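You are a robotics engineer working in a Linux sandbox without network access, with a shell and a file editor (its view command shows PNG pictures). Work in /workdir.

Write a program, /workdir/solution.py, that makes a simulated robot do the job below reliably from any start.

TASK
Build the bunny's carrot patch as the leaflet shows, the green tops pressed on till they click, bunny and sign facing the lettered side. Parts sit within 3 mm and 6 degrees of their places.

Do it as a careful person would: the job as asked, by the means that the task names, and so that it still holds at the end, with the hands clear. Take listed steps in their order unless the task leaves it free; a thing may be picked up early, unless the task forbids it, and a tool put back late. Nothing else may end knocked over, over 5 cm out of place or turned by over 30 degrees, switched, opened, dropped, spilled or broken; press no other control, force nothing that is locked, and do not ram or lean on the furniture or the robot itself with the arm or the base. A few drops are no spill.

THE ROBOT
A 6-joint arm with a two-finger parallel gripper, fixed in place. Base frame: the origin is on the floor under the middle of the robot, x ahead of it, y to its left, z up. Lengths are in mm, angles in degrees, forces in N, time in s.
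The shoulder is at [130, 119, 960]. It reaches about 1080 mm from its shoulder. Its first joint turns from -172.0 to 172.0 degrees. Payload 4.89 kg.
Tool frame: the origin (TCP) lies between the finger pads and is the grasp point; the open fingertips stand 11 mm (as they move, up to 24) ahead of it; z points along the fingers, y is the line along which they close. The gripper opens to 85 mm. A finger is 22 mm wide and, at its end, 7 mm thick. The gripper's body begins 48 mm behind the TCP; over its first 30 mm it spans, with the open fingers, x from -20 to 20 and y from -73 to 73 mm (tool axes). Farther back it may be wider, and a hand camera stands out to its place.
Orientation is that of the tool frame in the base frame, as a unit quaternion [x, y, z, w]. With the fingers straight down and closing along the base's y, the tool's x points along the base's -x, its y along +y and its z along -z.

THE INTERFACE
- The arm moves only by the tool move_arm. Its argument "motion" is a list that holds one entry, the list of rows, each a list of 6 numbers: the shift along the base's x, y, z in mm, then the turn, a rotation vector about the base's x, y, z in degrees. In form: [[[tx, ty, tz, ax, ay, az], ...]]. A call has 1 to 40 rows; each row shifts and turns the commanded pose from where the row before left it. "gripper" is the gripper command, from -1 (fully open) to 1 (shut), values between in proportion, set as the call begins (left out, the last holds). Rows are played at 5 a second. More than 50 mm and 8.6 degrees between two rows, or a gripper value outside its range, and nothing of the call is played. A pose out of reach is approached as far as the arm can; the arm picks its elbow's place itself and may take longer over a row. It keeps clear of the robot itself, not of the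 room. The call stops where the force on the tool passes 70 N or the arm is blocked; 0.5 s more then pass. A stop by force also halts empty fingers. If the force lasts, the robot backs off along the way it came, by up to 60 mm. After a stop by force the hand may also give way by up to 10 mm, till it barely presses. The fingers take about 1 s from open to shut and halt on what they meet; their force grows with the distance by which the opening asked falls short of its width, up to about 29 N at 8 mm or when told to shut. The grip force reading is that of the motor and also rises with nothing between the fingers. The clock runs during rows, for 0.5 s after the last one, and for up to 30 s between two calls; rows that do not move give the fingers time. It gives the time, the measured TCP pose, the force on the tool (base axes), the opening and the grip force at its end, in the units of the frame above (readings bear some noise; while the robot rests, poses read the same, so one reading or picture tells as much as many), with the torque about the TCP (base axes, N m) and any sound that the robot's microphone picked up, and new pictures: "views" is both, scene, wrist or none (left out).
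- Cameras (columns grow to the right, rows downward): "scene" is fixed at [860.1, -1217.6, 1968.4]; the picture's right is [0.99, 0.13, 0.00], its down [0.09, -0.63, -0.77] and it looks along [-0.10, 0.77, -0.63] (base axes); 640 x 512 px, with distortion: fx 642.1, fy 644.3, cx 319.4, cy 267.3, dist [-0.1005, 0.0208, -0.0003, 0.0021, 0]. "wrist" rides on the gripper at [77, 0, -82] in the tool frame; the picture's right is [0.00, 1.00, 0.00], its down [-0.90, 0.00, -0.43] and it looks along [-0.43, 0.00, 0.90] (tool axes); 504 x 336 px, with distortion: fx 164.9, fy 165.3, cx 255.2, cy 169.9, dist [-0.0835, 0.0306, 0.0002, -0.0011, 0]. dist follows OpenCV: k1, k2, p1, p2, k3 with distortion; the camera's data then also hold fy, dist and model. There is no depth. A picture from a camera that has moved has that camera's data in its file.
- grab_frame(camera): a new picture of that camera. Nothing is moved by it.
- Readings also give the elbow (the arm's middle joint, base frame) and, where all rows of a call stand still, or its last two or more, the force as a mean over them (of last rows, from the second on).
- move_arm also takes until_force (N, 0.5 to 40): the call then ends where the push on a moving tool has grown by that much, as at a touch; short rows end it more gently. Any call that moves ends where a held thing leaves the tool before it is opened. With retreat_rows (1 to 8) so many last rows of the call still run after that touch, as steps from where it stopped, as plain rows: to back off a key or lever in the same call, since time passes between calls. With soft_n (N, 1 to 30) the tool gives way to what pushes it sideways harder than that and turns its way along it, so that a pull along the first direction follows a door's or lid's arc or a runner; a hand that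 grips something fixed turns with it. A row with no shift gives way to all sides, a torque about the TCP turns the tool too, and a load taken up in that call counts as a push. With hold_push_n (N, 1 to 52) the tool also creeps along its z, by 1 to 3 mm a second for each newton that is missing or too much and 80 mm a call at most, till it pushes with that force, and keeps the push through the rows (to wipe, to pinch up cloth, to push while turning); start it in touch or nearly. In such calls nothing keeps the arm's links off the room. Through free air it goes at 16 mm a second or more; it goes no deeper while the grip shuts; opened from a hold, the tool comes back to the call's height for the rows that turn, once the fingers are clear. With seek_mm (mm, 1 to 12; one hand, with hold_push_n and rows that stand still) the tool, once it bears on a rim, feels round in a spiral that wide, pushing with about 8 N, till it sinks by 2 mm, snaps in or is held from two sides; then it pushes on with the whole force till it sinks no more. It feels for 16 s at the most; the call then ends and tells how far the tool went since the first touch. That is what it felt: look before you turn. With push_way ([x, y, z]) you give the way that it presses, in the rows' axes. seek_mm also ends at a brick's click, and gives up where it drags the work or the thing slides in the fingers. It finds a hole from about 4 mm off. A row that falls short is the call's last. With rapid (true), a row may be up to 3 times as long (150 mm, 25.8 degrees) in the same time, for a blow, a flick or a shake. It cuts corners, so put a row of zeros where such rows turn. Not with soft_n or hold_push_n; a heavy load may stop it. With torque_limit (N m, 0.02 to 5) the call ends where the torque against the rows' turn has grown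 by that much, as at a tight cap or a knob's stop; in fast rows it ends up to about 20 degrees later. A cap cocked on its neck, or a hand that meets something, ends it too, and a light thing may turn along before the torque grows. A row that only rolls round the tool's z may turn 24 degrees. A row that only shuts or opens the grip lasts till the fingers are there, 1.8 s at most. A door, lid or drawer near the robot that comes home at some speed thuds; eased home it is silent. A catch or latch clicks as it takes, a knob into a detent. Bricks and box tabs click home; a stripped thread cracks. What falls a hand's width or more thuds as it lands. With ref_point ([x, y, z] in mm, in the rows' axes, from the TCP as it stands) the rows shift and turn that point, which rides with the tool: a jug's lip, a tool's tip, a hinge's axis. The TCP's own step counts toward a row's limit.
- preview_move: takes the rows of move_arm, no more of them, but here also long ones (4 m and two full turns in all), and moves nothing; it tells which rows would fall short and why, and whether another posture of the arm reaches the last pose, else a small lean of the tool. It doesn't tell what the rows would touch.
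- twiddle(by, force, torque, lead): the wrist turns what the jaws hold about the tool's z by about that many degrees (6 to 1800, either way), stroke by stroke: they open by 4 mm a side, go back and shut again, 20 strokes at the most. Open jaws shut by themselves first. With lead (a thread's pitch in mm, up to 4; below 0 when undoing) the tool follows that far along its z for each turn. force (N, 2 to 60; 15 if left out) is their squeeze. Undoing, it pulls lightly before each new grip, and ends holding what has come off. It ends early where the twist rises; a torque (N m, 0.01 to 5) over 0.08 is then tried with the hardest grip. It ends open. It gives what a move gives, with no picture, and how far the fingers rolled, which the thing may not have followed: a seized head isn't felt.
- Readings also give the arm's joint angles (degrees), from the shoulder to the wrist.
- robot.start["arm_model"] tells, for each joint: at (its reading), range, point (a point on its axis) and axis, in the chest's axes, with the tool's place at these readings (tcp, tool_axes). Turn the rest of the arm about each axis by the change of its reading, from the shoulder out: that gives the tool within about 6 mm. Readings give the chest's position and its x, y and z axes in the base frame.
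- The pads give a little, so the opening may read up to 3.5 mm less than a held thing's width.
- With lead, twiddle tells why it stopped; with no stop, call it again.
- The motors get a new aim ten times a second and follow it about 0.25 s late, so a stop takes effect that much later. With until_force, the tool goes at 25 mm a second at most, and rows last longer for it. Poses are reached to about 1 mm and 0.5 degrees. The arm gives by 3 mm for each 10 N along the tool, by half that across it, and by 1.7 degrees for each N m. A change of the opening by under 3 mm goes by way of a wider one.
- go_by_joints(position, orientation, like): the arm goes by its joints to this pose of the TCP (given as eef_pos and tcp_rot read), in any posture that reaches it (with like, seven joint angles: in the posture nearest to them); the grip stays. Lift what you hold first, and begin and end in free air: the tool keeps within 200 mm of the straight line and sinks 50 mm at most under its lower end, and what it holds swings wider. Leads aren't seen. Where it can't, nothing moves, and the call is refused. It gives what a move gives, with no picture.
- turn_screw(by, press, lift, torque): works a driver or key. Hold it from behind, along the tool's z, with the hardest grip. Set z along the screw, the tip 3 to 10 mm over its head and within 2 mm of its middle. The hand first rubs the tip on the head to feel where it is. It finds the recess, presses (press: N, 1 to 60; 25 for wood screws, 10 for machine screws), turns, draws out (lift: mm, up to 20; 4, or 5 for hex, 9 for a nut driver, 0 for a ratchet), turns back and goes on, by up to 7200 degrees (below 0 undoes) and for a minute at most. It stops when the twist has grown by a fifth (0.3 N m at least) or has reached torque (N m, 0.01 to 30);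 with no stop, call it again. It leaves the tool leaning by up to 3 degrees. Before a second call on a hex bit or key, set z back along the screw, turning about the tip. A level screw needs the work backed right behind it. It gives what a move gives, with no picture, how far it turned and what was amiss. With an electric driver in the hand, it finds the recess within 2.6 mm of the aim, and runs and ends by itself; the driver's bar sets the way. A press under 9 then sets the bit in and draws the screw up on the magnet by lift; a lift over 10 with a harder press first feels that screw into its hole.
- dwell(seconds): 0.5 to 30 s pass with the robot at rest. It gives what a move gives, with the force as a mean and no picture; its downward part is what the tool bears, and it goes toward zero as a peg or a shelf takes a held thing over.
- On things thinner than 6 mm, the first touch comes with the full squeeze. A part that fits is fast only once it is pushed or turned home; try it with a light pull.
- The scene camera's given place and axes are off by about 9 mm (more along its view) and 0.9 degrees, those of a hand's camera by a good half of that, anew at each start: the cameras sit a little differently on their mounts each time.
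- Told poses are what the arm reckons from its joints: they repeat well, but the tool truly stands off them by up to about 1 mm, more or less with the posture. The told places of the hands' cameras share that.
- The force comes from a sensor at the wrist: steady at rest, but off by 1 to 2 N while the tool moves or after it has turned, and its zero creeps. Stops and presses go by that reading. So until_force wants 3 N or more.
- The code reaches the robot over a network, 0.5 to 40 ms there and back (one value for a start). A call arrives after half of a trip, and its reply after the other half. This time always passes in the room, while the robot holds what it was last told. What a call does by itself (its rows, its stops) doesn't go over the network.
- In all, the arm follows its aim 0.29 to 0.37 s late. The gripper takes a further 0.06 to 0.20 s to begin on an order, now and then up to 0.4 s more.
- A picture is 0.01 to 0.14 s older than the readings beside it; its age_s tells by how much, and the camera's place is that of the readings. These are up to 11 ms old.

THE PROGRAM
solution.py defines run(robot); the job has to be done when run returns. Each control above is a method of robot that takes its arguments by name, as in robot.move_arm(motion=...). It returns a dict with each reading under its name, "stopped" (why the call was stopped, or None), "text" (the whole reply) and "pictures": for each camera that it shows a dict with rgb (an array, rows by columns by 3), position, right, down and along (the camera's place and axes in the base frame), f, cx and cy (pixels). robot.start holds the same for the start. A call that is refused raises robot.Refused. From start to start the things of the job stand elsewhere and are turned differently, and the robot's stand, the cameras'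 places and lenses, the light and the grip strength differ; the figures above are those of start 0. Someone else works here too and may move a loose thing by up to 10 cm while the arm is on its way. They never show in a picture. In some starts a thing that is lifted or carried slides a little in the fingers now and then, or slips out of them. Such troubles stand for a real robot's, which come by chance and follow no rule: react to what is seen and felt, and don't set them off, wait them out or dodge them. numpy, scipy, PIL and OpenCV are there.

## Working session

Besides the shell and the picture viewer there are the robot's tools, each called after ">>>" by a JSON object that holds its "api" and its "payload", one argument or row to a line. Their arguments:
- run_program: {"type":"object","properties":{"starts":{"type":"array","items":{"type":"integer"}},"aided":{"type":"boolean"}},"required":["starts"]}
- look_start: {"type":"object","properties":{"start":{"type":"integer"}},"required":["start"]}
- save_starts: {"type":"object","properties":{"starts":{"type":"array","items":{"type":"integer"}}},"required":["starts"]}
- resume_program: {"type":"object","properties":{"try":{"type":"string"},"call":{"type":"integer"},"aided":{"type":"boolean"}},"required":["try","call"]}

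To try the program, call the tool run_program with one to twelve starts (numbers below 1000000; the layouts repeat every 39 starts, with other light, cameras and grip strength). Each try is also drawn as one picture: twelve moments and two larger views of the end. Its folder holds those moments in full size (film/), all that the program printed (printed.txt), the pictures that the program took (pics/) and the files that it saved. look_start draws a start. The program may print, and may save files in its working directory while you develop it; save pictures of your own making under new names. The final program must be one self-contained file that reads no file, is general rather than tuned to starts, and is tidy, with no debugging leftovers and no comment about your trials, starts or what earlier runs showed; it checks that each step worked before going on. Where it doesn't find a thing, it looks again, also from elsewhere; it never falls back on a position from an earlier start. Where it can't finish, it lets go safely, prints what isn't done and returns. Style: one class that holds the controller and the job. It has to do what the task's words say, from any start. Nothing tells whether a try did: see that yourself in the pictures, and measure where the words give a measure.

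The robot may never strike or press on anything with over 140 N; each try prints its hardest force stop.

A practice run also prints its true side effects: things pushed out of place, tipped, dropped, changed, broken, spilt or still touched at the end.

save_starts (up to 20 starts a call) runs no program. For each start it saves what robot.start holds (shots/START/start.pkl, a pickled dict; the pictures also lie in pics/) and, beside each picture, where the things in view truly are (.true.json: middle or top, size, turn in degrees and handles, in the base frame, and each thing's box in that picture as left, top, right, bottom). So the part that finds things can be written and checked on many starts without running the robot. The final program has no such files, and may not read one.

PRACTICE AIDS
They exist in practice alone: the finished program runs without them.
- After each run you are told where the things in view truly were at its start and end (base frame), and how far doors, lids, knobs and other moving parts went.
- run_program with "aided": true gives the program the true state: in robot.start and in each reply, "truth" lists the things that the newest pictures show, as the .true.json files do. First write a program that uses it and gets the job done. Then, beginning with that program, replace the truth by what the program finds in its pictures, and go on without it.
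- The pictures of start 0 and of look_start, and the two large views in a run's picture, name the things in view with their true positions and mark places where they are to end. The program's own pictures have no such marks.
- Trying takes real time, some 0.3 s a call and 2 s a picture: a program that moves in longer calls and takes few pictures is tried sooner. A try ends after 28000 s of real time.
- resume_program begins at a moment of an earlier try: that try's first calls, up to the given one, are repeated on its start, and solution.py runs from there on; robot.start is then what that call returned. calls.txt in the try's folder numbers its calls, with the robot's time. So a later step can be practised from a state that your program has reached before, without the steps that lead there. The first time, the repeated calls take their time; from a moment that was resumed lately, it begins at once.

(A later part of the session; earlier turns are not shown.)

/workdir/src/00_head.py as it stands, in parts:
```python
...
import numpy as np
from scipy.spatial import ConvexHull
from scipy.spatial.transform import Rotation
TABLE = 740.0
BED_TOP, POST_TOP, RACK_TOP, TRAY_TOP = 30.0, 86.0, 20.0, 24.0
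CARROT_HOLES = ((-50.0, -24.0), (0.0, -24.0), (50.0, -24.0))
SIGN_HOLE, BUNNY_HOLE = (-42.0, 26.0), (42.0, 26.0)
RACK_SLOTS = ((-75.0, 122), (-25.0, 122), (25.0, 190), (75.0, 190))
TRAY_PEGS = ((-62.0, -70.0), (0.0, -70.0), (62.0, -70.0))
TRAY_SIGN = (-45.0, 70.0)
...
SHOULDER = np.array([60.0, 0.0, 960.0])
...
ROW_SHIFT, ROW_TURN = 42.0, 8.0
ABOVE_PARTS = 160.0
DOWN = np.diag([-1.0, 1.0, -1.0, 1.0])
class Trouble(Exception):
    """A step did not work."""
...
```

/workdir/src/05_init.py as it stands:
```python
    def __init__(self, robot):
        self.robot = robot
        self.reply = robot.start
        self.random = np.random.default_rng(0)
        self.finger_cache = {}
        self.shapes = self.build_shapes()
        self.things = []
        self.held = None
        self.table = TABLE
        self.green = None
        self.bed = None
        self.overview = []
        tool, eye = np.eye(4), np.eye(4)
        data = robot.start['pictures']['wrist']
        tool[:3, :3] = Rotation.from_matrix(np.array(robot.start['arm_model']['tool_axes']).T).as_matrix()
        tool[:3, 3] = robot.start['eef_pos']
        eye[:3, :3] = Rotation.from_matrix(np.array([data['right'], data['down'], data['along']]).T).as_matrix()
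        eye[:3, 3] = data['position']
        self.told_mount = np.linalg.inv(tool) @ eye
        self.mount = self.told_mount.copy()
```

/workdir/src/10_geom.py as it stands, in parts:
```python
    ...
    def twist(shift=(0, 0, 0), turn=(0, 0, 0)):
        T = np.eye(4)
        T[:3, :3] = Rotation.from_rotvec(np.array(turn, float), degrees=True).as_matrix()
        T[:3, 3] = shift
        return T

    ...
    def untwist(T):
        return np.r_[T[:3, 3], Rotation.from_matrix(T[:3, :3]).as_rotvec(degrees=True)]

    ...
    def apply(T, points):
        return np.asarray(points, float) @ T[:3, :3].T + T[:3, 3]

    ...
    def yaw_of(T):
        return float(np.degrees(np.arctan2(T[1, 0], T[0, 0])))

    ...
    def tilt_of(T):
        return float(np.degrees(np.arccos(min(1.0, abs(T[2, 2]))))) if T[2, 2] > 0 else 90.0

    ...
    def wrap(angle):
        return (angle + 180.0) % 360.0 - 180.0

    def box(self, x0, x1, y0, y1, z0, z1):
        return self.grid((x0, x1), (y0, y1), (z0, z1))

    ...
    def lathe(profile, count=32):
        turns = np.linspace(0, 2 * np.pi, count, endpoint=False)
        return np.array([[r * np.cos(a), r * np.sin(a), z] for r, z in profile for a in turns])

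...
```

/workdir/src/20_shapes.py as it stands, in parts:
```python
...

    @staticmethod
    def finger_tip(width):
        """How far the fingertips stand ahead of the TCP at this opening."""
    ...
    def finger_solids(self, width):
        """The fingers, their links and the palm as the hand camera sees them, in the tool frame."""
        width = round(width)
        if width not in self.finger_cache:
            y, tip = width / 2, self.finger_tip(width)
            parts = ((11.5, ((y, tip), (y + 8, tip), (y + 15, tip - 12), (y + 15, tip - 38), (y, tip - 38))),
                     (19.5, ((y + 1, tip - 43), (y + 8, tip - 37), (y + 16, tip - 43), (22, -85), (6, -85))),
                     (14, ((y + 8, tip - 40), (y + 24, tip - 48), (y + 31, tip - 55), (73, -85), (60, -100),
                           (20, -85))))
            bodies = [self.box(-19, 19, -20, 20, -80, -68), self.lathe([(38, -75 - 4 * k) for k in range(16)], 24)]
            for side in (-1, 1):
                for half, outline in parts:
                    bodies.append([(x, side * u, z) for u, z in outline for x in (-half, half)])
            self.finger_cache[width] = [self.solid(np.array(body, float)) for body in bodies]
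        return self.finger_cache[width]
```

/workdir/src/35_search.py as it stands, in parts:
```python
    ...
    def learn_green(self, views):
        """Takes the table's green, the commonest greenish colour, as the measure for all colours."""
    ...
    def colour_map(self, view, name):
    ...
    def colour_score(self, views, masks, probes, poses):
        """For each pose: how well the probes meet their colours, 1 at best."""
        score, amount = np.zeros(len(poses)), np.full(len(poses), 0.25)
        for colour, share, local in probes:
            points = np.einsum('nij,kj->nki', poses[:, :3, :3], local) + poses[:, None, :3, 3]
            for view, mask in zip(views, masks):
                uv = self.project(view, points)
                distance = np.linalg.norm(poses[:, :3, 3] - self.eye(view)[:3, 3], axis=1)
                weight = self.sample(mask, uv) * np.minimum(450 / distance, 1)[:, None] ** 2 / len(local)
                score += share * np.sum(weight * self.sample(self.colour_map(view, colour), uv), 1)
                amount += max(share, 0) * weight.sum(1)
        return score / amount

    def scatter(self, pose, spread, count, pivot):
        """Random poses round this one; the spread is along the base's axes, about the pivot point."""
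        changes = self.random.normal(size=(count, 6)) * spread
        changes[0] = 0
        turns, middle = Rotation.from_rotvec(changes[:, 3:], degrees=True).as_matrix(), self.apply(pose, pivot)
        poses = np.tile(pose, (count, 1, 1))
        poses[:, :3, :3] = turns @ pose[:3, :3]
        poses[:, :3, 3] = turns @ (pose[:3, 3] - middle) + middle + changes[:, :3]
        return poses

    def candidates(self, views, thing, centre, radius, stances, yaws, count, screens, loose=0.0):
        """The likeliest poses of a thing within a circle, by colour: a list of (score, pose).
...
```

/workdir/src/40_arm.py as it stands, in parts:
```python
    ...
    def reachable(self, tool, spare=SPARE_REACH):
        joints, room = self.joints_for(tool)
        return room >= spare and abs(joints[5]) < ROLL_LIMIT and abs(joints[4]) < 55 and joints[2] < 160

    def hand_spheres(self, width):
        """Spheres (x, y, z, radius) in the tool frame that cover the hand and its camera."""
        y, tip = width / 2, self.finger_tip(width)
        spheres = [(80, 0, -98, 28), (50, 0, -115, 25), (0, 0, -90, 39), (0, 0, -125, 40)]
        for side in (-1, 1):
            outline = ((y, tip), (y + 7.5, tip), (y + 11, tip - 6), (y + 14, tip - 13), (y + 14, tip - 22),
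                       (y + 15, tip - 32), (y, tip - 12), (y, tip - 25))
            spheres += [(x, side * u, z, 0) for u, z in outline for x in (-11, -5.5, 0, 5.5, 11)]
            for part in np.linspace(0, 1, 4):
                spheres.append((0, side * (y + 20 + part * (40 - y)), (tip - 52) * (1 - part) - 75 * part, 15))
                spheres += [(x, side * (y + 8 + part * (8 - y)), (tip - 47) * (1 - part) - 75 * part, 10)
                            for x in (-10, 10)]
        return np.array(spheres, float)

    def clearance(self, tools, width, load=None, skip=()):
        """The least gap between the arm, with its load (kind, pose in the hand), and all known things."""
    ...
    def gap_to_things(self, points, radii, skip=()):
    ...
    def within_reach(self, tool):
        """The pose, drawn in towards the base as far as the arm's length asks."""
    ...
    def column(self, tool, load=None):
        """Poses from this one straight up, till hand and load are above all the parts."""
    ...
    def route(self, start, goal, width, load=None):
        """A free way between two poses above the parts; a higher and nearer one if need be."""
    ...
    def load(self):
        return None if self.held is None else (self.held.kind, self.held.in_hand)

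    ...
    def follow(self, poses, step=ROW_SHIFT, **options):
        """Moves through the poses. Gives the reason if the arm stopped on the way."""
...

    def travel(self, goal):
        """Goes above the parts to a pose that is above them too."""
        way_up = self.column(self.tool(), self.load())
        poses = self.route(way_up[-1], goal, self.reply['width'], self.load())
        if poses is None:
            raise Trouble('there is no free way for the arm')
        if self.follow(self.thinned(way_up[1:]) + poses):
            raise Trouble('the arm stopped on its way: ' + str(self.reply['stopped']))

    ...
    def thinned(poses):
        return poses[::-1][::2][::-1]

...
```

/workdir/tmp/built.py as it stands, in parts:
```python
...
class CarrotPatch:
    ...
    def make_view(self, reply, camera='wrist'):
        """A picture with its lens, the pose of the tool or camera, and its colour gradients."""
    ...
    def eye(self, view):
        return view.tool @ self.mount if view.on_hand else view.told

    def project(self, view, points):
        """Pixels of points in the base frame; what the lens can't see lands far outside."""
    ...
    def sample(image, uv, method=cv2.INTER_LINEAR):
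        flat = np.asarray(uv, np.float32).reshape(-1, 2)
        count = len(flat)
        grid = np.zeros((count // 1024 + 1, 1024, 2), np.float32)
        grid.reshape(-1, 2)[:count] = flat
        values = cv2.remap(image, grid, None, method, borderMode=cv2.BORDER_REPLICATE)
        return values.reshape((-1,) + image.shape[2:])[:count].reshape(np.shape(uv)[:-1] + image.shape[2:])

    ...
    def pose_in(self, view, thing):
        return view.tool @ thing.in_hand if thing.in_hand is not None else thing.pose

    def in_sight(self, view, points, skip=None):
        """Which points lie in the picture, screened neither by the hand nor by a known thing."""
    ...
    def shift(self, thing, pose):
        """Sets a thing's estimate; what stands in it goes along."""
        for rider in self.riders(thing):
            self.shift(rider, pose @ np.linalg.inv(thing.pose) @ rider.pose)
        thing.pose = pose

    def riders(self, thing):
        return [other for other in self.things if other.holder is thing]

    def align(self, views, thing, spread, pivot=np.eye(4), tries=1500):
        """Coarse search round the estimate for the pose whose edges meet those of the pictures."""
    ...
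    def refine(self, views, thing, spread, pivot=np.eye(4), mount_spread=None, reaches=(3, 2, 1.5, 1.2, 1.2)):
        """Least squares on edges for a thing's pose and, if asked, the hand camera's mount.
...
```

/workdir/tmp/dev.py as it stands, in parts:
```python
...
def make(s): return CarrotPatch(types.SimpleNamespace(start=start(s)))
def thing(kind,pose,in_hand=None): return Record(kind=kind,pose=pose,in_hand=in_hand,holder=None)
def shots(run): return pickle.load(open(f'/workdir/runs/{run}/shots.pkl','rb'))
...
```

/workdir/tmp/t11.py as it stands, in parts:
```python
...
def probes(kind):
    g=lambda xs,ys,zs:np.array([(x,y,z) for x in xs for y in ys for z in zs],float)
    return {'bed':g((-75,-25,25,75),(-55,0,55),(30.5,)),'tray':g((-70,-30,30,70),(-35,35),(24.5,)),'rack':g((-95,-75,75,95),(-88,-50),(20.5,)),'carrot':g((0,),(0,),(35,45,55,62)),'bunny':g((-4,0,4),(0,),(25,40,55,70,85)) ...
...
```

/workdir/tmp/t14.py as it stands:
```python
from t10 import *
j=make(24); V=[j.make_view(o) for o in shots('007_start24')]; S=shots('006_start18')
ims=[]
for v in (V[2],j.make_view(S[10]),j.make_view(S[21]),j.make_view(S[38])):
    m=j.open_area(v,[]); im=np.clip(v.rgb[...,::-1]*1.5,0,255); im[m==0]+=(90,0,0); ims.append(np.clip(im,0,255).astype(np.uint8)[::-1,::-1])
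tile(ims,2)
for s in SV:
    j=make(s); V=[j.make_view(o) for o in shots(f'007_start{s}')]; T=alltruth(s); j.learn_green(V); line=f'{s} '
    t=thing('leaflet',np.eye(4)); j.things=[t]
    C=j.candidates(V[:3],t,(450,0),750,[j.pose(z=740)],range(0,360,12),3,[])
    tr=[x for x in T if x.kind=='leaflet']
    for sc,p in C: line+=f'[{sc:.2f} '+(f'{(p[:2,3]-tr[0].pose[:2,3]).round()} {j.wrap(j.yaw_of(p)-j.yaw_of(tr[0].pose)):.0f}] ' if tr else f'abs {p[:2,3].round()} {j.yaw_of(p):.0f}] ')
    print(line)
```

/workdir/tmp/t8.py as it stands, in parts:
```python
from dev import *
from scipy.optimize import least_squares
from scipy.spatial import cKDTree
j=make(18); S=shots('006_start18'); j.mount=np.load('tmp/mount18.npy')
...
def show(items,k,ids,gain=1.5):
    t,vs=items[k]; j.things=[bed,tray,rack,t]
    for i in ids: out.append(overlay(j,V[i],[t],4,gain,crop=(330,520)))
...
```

View /workdir/tmp/a.png

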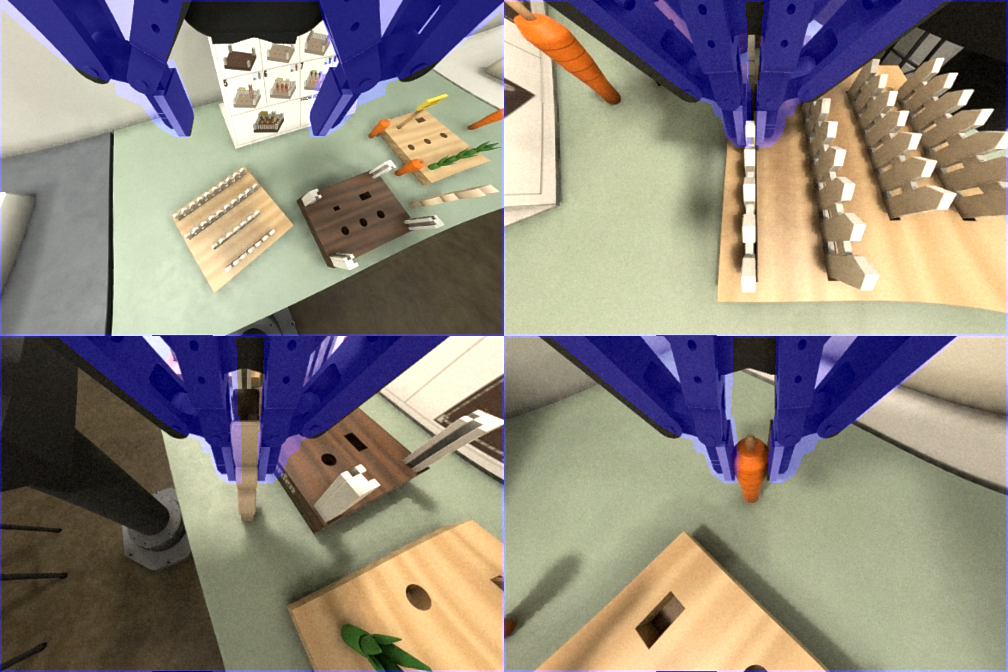

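```bash
cd /workdir; python3 - <<'E'
p='src/20_shapes.py'; s=open(p).read()
s=s.replace("bodies = [self.box(-19, 19, -20, 20, -80, -68), self.lathe([(38, -75 - 4 * k) for k in range(16)], 24)]","bodies = [self.box(-19, 19, -20, 20, -80, -49), self.lathe([(38, -72 - 4 * k) for k in range(16)], 24)]")
open(p,'w').write(s)
p='src/40_arm.py'; s=open(p).read()
s=s.replace("(0, 0, -90, 39), (0, 0, -125, 40)]","(0, 0, -68, 22), (0, 0, -100, 39), (0, 0, -130, 40)]")
open(p,'w').write(s)
p='src/35_search.py'; s=open(p).read()
a=s.index("        score, amount = np.zeros(len(poses))"); b=s.index("    def scatter")
s=s[:a]+'''        score = np.zeros(len(poses))
        for colour, share, local in probes:
            points = np.einsum('nij,kj->nki', poses[:, :3, :3], local) + poses[:, None, :3, 3]
            met, amount = np.full(len(poses), 0.15 * (share < 0)), np.full(len(poses), 0.15)
            for view, mask in zip(views, masks):
                uv = self.project(view, points)
                distance = np.linalg.norm(poses[:, :3, 3] - self.eye(view)[:3, 3], axis=1)
                weight = self.sample(mask, uv) * np.minimum(450 / distance, 1)[:, None] ** 2 / len(local)
                met += np.sum(weight * self.sample(self.colour_map(view, colour), uv), 1)
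                amount += weight.sum(1)
            score += share * met / amount
        return score / sum(max(share, 0) for _, share, _ in probes)

'''+s[b:]
open(p,'w').write(s)
E
cat > src/50_survey.py <<'E'
    # ------------------------------------------------------------------ the survey

    def new_thing(self, kind, pose=np.eye(4), holder=None):
        thing = Record(kind=kind, pose=pose.copy(), holder=holder, in_hand=None, done=False)
        self.things.append(thing)
        return thing

    def forget(self, thing):
        self.things = [other for other in self.things if other is not thing and other.holder is not thing]

    def bearing(self, point):
        return float(np.degrees(np.arctan2(point[1] - SHOULDER[1], point[0] - SHOULDER[0])))

    def view_from_above(self, bearing, radius=480.0):
        self.travel(self.pose(SHOULDER[0], 0, self.table + 330, bearing) @ self.pose(x=radius) @ DOWN)
        return self.look()

    def viewpoint(self, target, heading, slope, distance):
        """A tool pose above the parts whose camera sees the target along a heading, sloped from upright."""
        tool = self.pose(*target, heading) @ self.twist(turn=(0, 15 - slope, 0)) @ DOWN
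        sight = np.array([-np.sin(np.radians(15)), 0, np.cos(np.radians(15))])
        tool = tool @ self.pose(*(-distance * sight - self.mount[:3, 3]))
        return self.column(self.within_reach(tool), self.load())[-1]

    def view_of(self, target, headings, slope=15.0, distance=270.0):
        """A picture of the target along the first heading that the arm can take, if any."""
        for heading in headings:
            for farther in (0, 50, 110):
                tool = self.viewpoint(target, heading, slope, distance + farther)
                if self.reachable(tool) and self.clearance([tool], self.reply['width'], self.load()) > 22:
                    if self.way_to(tool) is not None:
                        self.travel(tool)
                        return self.look()
        return None

    def fit(self, views, thing, spread, pivot=np.eye(4)):
        """Coarse search and least squares on the thing's edges, round its estimate."""
        self.align(views, thing, spread, pivot, 600)
        return self.refine(views, thing, spread, pivot)

    def nearest(self, views, thing, count):
        """The views that show the thing largest."""
        points = self.apply(thing.pose, self.shapes[thing.kind].probes[0][2])
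        sizes = [self.in_sight(view, points + (0, 0, 0.5), thing).mean() /
                 np.linalg.norm(self.eye(view)[:3, 3] - points[0]) for view in views]
        return [views[k] for k in np.argsort(sizes)[::-1][:count]]

    def locate(self, views, thing, centre, radius, yaws, count=3, screens=(), least=0.3):
        """Finds a thing that stands on the table: by its colours first, then by its edges."""
        before, best, best_merit = thing.pose, None, 0.0
        reach = self.shapes[thing.kind].high[0]
        spread = (4, 4, 0, 0, 0, 0 if thing.kind == 'carrot' else float(np.clip(250 / reach, 2, 14)))
        for score, pose in self.candidates(views, thing, centre, radius, [self.pose(z=self.table)], yaws, count, screens):
            self.shift(thing, pose)
            if score < least or self.overlaps(thing):
                continue
            near = self.nearest(views, thing, 3)
            support = self.fit(near, thing, spread).support
            riding = [self.refine(near[:2], rider, np.zeros(6), reaches=(1.5,)).support for rider in self.riders(thing)]
            merit = score + support + (np.mean(riding) if riding else 0)
            if support > 0.35 and merit > best_merit:
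                best, best_merit = thing.pose, merit
        self.shift(thing, before if best is None else best)
        return best is not None

    def overlaps(self, thing):
        """Whether the thing's foot would lie inside another thing."""
        foot = self.apply(thing.pose, [(0, 0, 10)])
        return self.gap_to_things(foot, np.zeros(1), [thing] + self.riders(thing)) < 3

    def find_bed_and_leaflet(self):
        """Looks over the table from high up, from more places till both show."""
        tool = self.tool()
        self.follow([self.pose(z=max(0.0, self.table + 330 - tool[2, 3])) @ tool])
        bearings = (35, 0, -35) if self.bearing(tool[:3, 3]) > 0 else (-35, 0, 35)
        stances, yaws = [self.pose(z=self.table)], range(0, 360, 12)
        for extra, radius in ((bearings, 480), ((15, -18, -55), 540), ((-80, 65), 480)):
            self.overview += [self.view_from_above(bearing, radius) for bearing in extra]
            self.learn_green(self.overview)
            found = []
            for kind in ('bed', 'leaflet'):
                thing = self.new_thing(kind)
                for score, pose in self.candidates(self.overview, thing, (450, 0), 750, stances, yaws, 4, ())[:1]:
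                    if score > 0.45:
                        found.append((kind, pose))
                self.forget(thing)
            if len(found) == 2:
                self.bed, self.leaflet = (self.new_thing(kind, pose) for kind, pose in found)
                return
        raise Trouble('the bed or the leaflet is not to be seen')

    def calibrate(self):
        """Finds the hand camera's true mount, and the bed, from views all round the bed."""
        bed, views, poses = self.bed, [], []
        middle = self.apply(bed.pose, (0, 0, BED_TOP))
        for turn, slope in ((-140, 15), (-70, 35), (0, 45), (0, 0), (70, 35), (140, 15)):
            headings = self.bearing(middle) + turn * np.array([1, 0.8, 0.6])
            views.append(self.view_of(middle, headings, slope, 250))
        views = [view for view in views if view is not None]
        if len(views) < 3:
            raise Trouble('the bed can not be seen from enough sides')
        self.solve_mount(views)
        self.overview += views

    def solve_mount(self, views):
        bed, corners = self.bed, self.box(-100, 100, -66, 66, 0, POST_TOP)
        for reach in (16, 5):
            start, seen = bed.pose, []
            for view in views:
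                bed.pose = start
                self.align([view], bed, (reach, reach, reach, 0, 0, reach / 4), tries=3000)
                support = self.fit([view], bed, (3, 3, 3, 1, 1, 1)).support
                seen.append((view, support, self.apply(np.linalg.inv(self.eye(view)) @ bed.pose, corners)))
            off = self.untwist(np.linalg.inv(self.told_mount) @ self.mount)

            def misses(x):
                mount, pose = self.mount @ self.twist(x[:3], x[3:6]), start @ self.pose(*x[6:])
                gaps = [support ** 2 * (self.apply(view.tool @ mount, points) - self.apply(pose, corners))
                        for view, support, points in seen]
                return np.r_[np.ravel(gaps), (off + x[:6]) / MOUNT_SPREAD, (pose[2, 3] - TABLE) / 4]

            x = least_squares(misses, np.zeros(10), loss='soft_l1', f_scale=0.7).x
            self.mount, bed.pose = self.mount @ self.twist(x[:3], x[3:6]), start @ self.pose(*x[6:])
            if self.hole_darkness(views, bed.pose @ self.pose(yaw=180)) > self.hole_darkness(views, bed.pose):
                bed.pose = bed.pose @ self.pose(yaw=180)
        for _ in range(3):
            fit = self.refine(views, bed, (2, 2, 2, 0, 0, 1), mount_spread=MOUNT_SPREAD, reaches=(2, 1.5, 1.2, 1.2))
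        if fit.support < 0.5:
            raise Trouble('the pictures of the bed do not agree')
        self.table = bed.pose[2, 3]
        self.leaflet.pose[2, 3] = self.table

    def hole_darkness(self, views, pose):
        """How much darker the bed's holes are than their mirror places; the three round ones are in front."""
        holes = np.array([(x + u, y + v, BED_TOP) for x, y in CARROT_HOLES + (BUNNY_HOLE,)
                          for u, v in ((0, 0), (6, 0), (-6, 0), (0, 6), (0, -6))])
        return -np.mean([self.sample(view.log, self.project(view, self.apply(pose, holes))) for view in views])

    def find_holders(self):
        """Finds the two holders with the parts in them, and places the leaflet more exactly."""
        self.fit(self.nearest(self.overview, self.leaflet, 4), self.leaflet, (16, 16, 0, 0, 0, 3))
        self.rack, self.tray = self.new_thing('rack'), self.new_thing('tray')
        for y, length in RACK_SLOTS:
            self.new_thing('long fence' if length > 150 else 'short fence', self.pose(0, y, HOLDER_FLOOR), self.rack)
        for x, y in TRAY_PEGS:
            self.new_thing('top', self.pose(x, y, TRAY_TOP), self.tray)
        self.new_thing('sign', self.pose(*TRAY_SIGN, HOLDER_FLOOR), self.tray)
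        for holder in (self.tray, self.rack):
            for bearing in (None, -55, 55, -20, 20):
                if bearing is not None:
                    self.overview.append(self.view_from_above(bearing, 560))
                if self.locate(self.overview, holder, (450, 0), 750, range(0, 360, 12), 4):
                    break
            else:
                raise Trouble('a parts holder is not to be seen')

    def find_loose_parts(self):
        """Finds the carrots and the bunny, which stand anywhere round the bed and the holders."""
        missing, middle = ['carrot'] * 3 + ['bunny'], self.tray.pose[:3, 3]
        bearing = self.bearing(middle)
        rounds = ((((-90, 120), 0), ((130, 90), 30), ((130, -130), -30), ((-70, -170), 0)),
                  (((0, 0), 90), ((0, 0), -90), ((220, 0), 0), ((0, 300), 0)), (((0, 520), 0), ((0, -300), 40)))
        for places in rounds:
            for (x, y), turn in places:
                target = self.apply(self.pose(*middle, bearing), (x, y, 40))
                view = self.view_of(target, bearing + np.array([turn, 0, -40, 40]), 15, 300)
                self.overview += [view] if view is not None else []
            for kind in list(missing):
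                screens, thing = list(self.things), self.new_thing(kind)
                yaws = (0,) if kind == 'carrot' else range(0, 180, 20)
                if self.locate(self.overview, thing, self.bed.pose[:3, 3], 800, yaws, 4, screens):
                    missing.remove(kind)
                else:
                    self.forget(thing)
            if not missing:
                return
        raise Trouble('not to be seen: ' + ', '.join(missing))

E
python3 - <<'E'
p='/workdir/src/00_head.py'; s=open(p).read()
s=s.replace("from scipy.spatial import ConvexHull","from scipy.optimize import least_squares\nfrom scipy.spatial import ConvexHull")
s=s.replace("BED_TOP, POST_TOP, RACK_TOP, TRAY_TOP = 30.0, 86.0, 20.0, 24.0","BED_TOP, POST_TOP, RACK_TOP, TRAY_TOP, HOLDER_FLOOR = 30.0, 86.0, 20.0, 24.0, 6.0")
s=s.replace("ABOVE_PARTS =","MOUNT_SPREAD = np.array([6.0, 6.0, 6.0, 0.5, 0.5, 0.5])\nABOVE_PARTS =")
open(p,'w').write(s)
p='/workdir/src/05_init.py'; s=open(p).read()
s=s.replace("        self.bed = None\n","        self.bed = self.leaflet = self.rack = self.tray = None\n")
open(p,'w').write(s)
p='/workdir/src/40_arm.py'; s=open(p).read()
a=s.index("    def travel("); b=s.index("    @staticmethod\n    def thinned")
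s=s[:a]+'''    def way_to(self, goal):
        """Poses that lead up from here and above the parts to a pose that is above them too."""
        way_up = self.column(self.tool(), self.load())
        poses = self.route(way_up[-1], goal, self.reply['width'], self.load())
        return None if poses is None else self.thinned(way_up[1:]) + poses

    def travel(self, goal):
        poses = self.way_to(goal)
        if poses is None:
            raise Trouble('there is no free way for the arm')
        if self.follow(poses):
            raise Trouble('the arm stopped on its way: ' + str(self.reply['stopped']))

'''+s[b:]
open(p,'w').write(s)
E
cat > tmp/tails/dbg.py <<'E'

import pickle,time,traceback
KIND={'garden bed':'bed','short picket fence':'short fence','long picket fence':'long fence','wooden carrot':'carrot','wooden bunny':'bunny','carrot sign':'sign','carrot top':'top','parts holder':'tray','fence holder':'rack','leaflet':'leaflet'}
np.set_printoptions(precision=2,suppress=True,linewidth=200)
class Dbg(CarrotPatch):
    def __init__(s,robot):
        s.logf=open('log.txt','w'); s.nshot=0; s.truth={}; s.ncall=0; s.t0=time.time(); s.shotf=open('shots.pkl','wb'); s.depth=0
        super().__init__(robot)
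    def log(s,*a): print(f'[{time.time()-s.t0:4.0f} c{s.ncall}]','  '*s.depth,*a,file=s.logf,flush=True)
    def state(s):
        ix={id(t):k for k,t in enumerate(s.things)}
        return dict(mount=s.mount.copy(),table=s.table,green=s.green,things=[{**t.__dict__,'pose':t.pose.copy(),'holder':ix.get(id(t.holder))} for t in s.things])
    def look(s):
        o=s.robot.grab_frame(camera='wrist'); s.ncall+=1
        if 'truth' in o: s.truth=o['truth']
        pickle.dump({**s.reply,**o,'state':s.state(),'call':s.ncall},s.shotf); s.shotf.flush()
        v=s.make_view(o); v.n=s.nshot; s.nshot+=1; s.log('shot',v.n); return v
    def play(s,rows,**k):
        r=super().play(rows,**k); s.ncall+=1; o=s.reply
        extra={a:b for a,b in o.items() if a not in('stopped','text','clock','eef_pos','tcp_rot','wrist_force','wrist_torque','width','grip_force','joint angles','elbow','chest position','chest axes','pictures','truth','mean force') and not a.startswith('joints allow')}
        s.log('move',len(rows),k,'->',o['eef_pos'],'F',o['wrist_force'],'w',o['width'],o['grip_force'],r or '',extra or ''); return r
    def vs_truth(s,t,pose=None):
        pose=t.pose if pose is None else pose
        c=s.apply(pose,(0,0,s.shapes[t.kind].high[2]/2)); T=[x for x in s.truth if KIND.get(x['name'])==t.kind]
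        if not T: return ''
        x=min(T,key=lambda x:np.linalg.norm(np.array(x['centre'])-c))
        return f"vs truth {(c-x['centre']).round(1)} yaw {s.wrap(s.yaw_of(pose)-x['yaw']):.1f} tilt {s.tilt_of(pose):.1f}/{x['tilt']}"
    def fit(s,views,t,*a,**k):
        before=(t.pose if t.in_hand is None else t.in_hand).copy()
        r=super().fit(views,t,*a,**k); after=t.pose if t.in_hand is None else t.in_hand
        s.log('fit',t.kind,'(held)'*(t.in_hand is not None),[getattr(v,'n',-1) for v in views],f'sup {r.support:.2f} amt {r.amount:.0f} d',s.untwist(np.linalg.inv(before)@after).round(1),s.vs_truth(t,s.pose_in(views[0],t))); return r
def traced(name):
    f=getattr(CarrotPatch,name)
    def g(s,*a,**k):
        s.log('>',name,*[getattr(x,'kind','') for x in a if hasattr(x,'kind')]); s.depth+=1
        try:
            r=f(s,*a,**k)
            if isinstance(r,(bool,str,float,np.bool_)): s.log('=',r)
            return r
        except Trouble as e: s.log('! TROUBLE',e); raise
        finally: s.depth-=1
    setattr(Dbg,name,g)
for name in 'find_bed_and_leaflet calibrate find_holders find_loose_parts locate install fetch seat refind check_seat find_front press_on recover stand_down release check_all watch'.split():
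    if hasattr(CarrotPatch,name): traced(name)
E
cat tmp/tails/dbg.py > tmp/tails/survey.py; cat >> tmp/tails/survey.py <<'E'
def run(robot):
    j=Dbg(robot)
    try:
        j.find_bed_and_leaflet(); j.calibrate(); j.log('mount',j.untwist(np.linalg.inv(j.told_mount)@j.mount),j.table); j.find_holders(); j.find_loose_parts()
    except Exception: j.log(traceback.format_exc())
    j.look()
E
sed -i 's/def shots(run): .*/def shots(run):\n    f=open(f"\/workdir\/runs\/{run}\/shots.pkl","rb"); out=[]\n    while True:\n        try: o=pickle.load(f)\n        except EOFError: return out\n        if isinstance(o,list): return o\n        out.append(o)/' tmp/dev.py
sed -i 's/in_hand=in_hand,holder=None)/in_hand=in_hand,holder=None,done=False)/' tmp/dev.py
python3 tmp/t14.py; tmp/mk.sh survey
```

```text
0 [0.61 abs [788. 369.] -46] [0.47 abs [510. 242.] -23] [0.43 abs [941. 268.] -24] 
1 [0.49 abs [ 839. -445.] -89] [0.48 abs [ 808. -220.] -81] [0.46 abs [ 605. -410.] -152] 
6 [0.58 abs [ 915. -355.] -83] [0.42 abs [655.  45.] -110] [0.40 abs [639. -24.] -110] 
9 [0.61 [-3. -5.] -2] [0.49 [-18. 213.] 5] [0.45 [ 37. 185.] -23] 
10 [0.61 abs [ 869. -331.] -92] [0.46 abs [ 670. -167.] 86] [0.45 abs [ 850. -122.] -81] 
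12 [0.69 [-0.  5.] -0] [0.48 [-81. 115.] -59] [0.48 [-17. 205.] -4] 
17 [0.58 [-4.  2.] -1] [0.47 [  7. 193.] -3] [0.43 [-165.  327.] -87] 
21 [0.51 abs [ 933. -247.] -96] [0.43 abs [ 728. -123.] 84] [0.42 abs [ 614. -200.] -96] 
22 [0.60 [-8.  3.] 3] [0.50 [-16. 213.] 6] [0.48 [-60. 125.] -68] 
24 [0.60 [-5. 10.] 6] [0.45 [ 34. 181.] -19] [0.42 [-45. 128.] -53] 
31 [0.60 [ -6. -10.] -3] [0.55 [ -21. -173.] 6] [0.49 [ 55. 160.] -29] 
37 [0.63 [-10.  22.] -4] [0.46 [  3. 214.] -9] [0.45 [-49. 144.] -60] 
1073 solution.py
```

>>> {"api": "run_program", "payload": {
  "starts": [10,24,37,21],
  "aided": true
}}

```text
start 10: the program ran to its end; ended at 56 s after 28 calls; force stops 0; side effects: none; picture: runs/008_start10/film.png
truly, at the start (base frame, mm): garden bed middle [537.0, -419.0, 783.0], turned -90.0 degrees; short picket fence middle [523.0, -166.0, 772.0], turned -52.0 degrees; short picket fence middle [563.0, -135.0, 772.0], turned -52.0 degrees; long picket fence middle [602.0, -105.0, 772.0], turned -52.0 degrees; long picket fence middle [642.0, -74.0, 772.0], turned -52.0 degrees; wooden carrot middle [712.0, -515.0, 781.0], turned -9.0 degrees; wooden carrot middle [662.0, -538.0, 781.0], turned -36.0 degrees; wooden carrot middle [453.0, -660.0, 781.0], turned -37.0 degrees; wooden bunny middle [869.0, -628.0, 805.0], turned 17.0 degrees; carrot sign middle [677.0, -635.0, 811.0], turned -90.0 degrees; carrot top middle [537.0, -618.0, 787.0], turned -90.0 degrees; carrot top middle [536.0, -680.0, 787.0], turned -90.0 degrees; carrot top middle [536.0, -742.0, 787.0], turned -90.0 degrees
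truly, at the end (base frame, mm): garden bed middle [537.0, -419.0, 783.0], turned -90.0 degrees; short picket fence middle [523.0, -166.0, 772.0], turned -52.0 degrees; short picket fence middle [563.0, -135.0, 772.0], turned -52.0 degrees; long picket fence middle [602.0, -105.0, 772.0], turned -52.0 degrees; long picket fence middle [642.0, -74.0, 772.0], turned -52.0 degrees; wooden carrot middle [712.0, -515.0, 781.0], turned -9.0 degrees; wooden carrot middle [662.0, -538.0, 781.0], turned -36.0 degrees; wooden carrot middle [453.0, -660.0, 781.0], turned -37.0 degrees; wooden bunny middle [869.0, -628.0, 805.0], turned 17.0 degrees; carrot sign middle [677.0, -635.0, 811.0], turned -90.0 degrees; carrot top middle [537.0, -618.0, 787.0], turned -90.0 degrees; carrot top middle [536.0, -680.0, 787.0], turned -90.0 degrees; carrot top middle [536.0, -742.0, 787.0], turned -90.0 degrees; parts holder middle [606.0, -680.0, 756.0], turned -90.0 degrees

start 24: the program ran to its end; ended at 54 s after 28 calls; force stops 0; side effects: none; picture: runs/008_start24/film.png
truly, at the start (base frame, mm): garden bed middle [414.0, -395.0, 783.0], turned -90.0 degrees; short picket fence middle [430.0, -136.0, 772.0], turned -73.0 degrees; short picket fence middle [477.0, -121.0, 772.0], turned -73.0 degrees; long picket fence middle [525.0, -106.0, 772.0], turned -73.0 degrees; long picket fence middle [573.0, -91.0, 772.0], turned -73.0 degrees; wooden carrot middle [508.0, -919.0, 781.0], turned -86.0 degrees; wooden carrot middle [591.0, -595.0, 781.0], turned -125.0 degrees; wooden carrot middle [460.0, -586.0, 781.0], turned 132.0 degrees; wooden bunny middle [374.0, -570.0, 805.0], turned 88.0 degrees; carrot sign middle [581.0, -680.0, 811.0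], turned -90.0 degrees; carrot top middle [441.0, -664.0, 787.0], turned -90.0 degrees; carrot top middle [441.0, -726.0, 787.0], turned -90.0 degrees; carrot top middle [441.0, -788.0, 787.0], turned -90.0 degrees; fence holder middle [501.0, -113.0, 750.0], turned -73.0 degrees; leaflet middle [785.0, -395.0, 873.0], turned -90.0 degrees
truly, at the end (base frame, mm): garden bed middle [414.0, -395.0, 783.0], turned -90.0 degrees; short picket fence middle [430.0, -136.0, 772.0], turned -73.0 degrees; short picket fence middle [477.0, -121.0, 772.0], turned -73.0 degrees; long picket fence middle [525.0, -106.0, 772.0], turned -73.0 degrees; long picket fence middle [573.0, -91.0, 772.0], turned -73.0 degrees; wooden carrot middle [508.0, -919.0, 781.0], turned -86.0 degrees; wooden carrot middle [591.0, -595.0, 781.0], turned -125.0 degrees; wooden carrot middle [460.0, -586.0, 781.0], turned 132.0 degrees; wooden bunny middle [374.0, -570.0, 805.0], turned 88.0 degrees; carrot sign middle [581.0, -680.0, 811.0], turned -90.0 degrees; carrot top middle [441.0, -664.0, 787.0], turned -90.0 degrees; carrot top middle [441.0, -726.0, 787.0], turned -90.0 degrees; carrot top middle [441.0, -788.0, 787.0], turned -90.0 degrees; parts holder middle [511.0, -725.0, 756.0], turned -90.0 degrees

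start 37: the program ran to its end; ended at 55 s after 28 calls; force stops 0; side effects: none; picture: runs/008_start37/film.png
truly, at the start (base frame, mm): garden bed middle [441.0, -457.0, 783.0], turned -9.0 degrees; short picket fence middle [385.0, -149.0, 772.0], turned -79.0 degrees; short picket fence middle [434.0, -139.0, 772.0], turned -79.0 degrees; long picket fence middle [483.0, -129.0, 772.0], turned -79.0 degrees; long picket fence middle [532.0, -120.0, 772.0], turned -79.0 degrees; wooden carrot middle [465.0, -584.0, 781.0], turned 86.0 degrees; wooden carrot middle [532.0, -602.0, 781.0], turned 21.0 degrees; wooden carrot middle [305.0, -781.0, 781.0], turned 171.0 degrees; wooden bunny middle [375.0, -898.0, 805.0], turned -137.0 degrees; carrot sign middle [515.0, -687.0, 811.0], turned -90.0 degrees; carrot top middle [375.0, -670.0, 787.0], turned -90.0 degrees; carrot top middle [375.0, -732.0, 787.0], turned -90.0 degrees; carrot top middle [375.0, -794.0, 787.0], turned -90.0 degrees; fence holder middle [459.0, -134.0, 750.0], turned -79.0 degrees; leaflet middle [698.0, -428.0, 873.0], turned -88.0 degrees
truly, at the end (base frame, mm): garden bed middle [441.0, -457.0, 783.0], turned -9.0 degrees; short picket fence middle [385.0, -149.0, 772.0], turned -79.0 degrees; short picket fence middle [434.0, -139.0, 772.0], turned -79.0 degrees; long picket fence middle [483.0, -129.0, 772.0], turned -79.0 degrees; long picket fence middle [532.0, -120.0, 772.0], turned -79.0 degrees; wooden carrot middle [465.0, -584.0, 781.0], turned 86.0 degrees; wooden carrot middle [532.0, -602.0, 781.0], turned 21.0 degrees; wooden carrot middle [305.0, -781.0, 781.0], turned 171.0 degrees; wooden bunny middle [375.0, -898.0, 805.0],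 turned -137.0 degrees; carrot sign middle [515.0, -687.0, 811.0], turned -90.0 degrees; carrot top middle [375.0, -670.0, 787.0], turned -90.0 degrees; carrot top middle [375.0, -732.0, 787.0], turned -90.0 degrees; carrot top middle [375.0, -794.0, 787.0], turned -90.0 degrees; parts holder middle [445.0, -732.0, 756.0], turned -90.0 degrees

start 21: the program ran to its end; ended at 11 s after 8 calls; force stops 0; side effects: none; picture: runs/008_start21/film.png
truly, at the start (base frame, mm): garden bed middle [594.0, -285.0, 783.0], turned 92.0 degrees; short picket fence middle [612.0, 7.0, 772.0], turned -66.0 degrees; short picket fence middle [658.0, 27.0, 772.0], turned -66.0 degrees; long picket fence middle [704.0, 48.0, 772.0], turned -66.0 degrees; long picket fence middle [750.0, 68.0, 772.0], turned -66.0 degrees; wooden carrot middle [532.0, -464.0, 781.0], turned -163.0 degrees; wooden carrot middle [903.0, -578.0, 781.0], turned 69.0 degrees; wooden carrot middle [816.0, -518.0, 781.0], turned 22.0 degrees; wooden bunny middle [733.0, -372.0, 805.0], turned 88.0 degrees; carrot sign middle [731.0, -530.0, 811.0], turned -90.0 degrees; carrot top middle [591.0, -514.0, 787.0], turned -90.0 degrees; carrot top middle [591.0, -576.0, 787.0], turned -90.0 degrees; carrot top middle [591.0, -638.0, 787.0], turned -90.0 degrees
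truly, at the end (base frame, mm): garden bed middle [594.0, -285.0, 783.0], turned 92.0 degrees; short picket fence middle [612.0, 7.0, 772.0], turned -66.0 degrees; short picket fence middle [658.0, 27.0, 772.0], turned -66.0 degrees; long picket fence middle [704.0, 48.0, 772.0], turned -66.0 degrees; long picket fence middle [750.0, 68.0, 772.0], turned -66.0 degrees; wooden carrot middle [532.0, -464.0, 781.0], turned -163.0 degrees; wooden carrot middle [903.0, -578.0, 781.0], turned 69.0 degrees; wooden carrot middle [816.0, -518.0, 781.0], turned 22.0 degrees; wooden bunny middle [733.0, -372.0, 805.0], turned 88.0 degrees; carrot sign middle [731.0, -530.0, 811.0], turned -90.0 degrees; carrot top middle [591.0, -514.0, 787.0], turned -90.0 degrees; carrot top middle [591.0, -576.0, 787.0], turned -90.0 degrees; carrot top middle [591.0, -638.0, 787.0], turned -90.0 degrees
```

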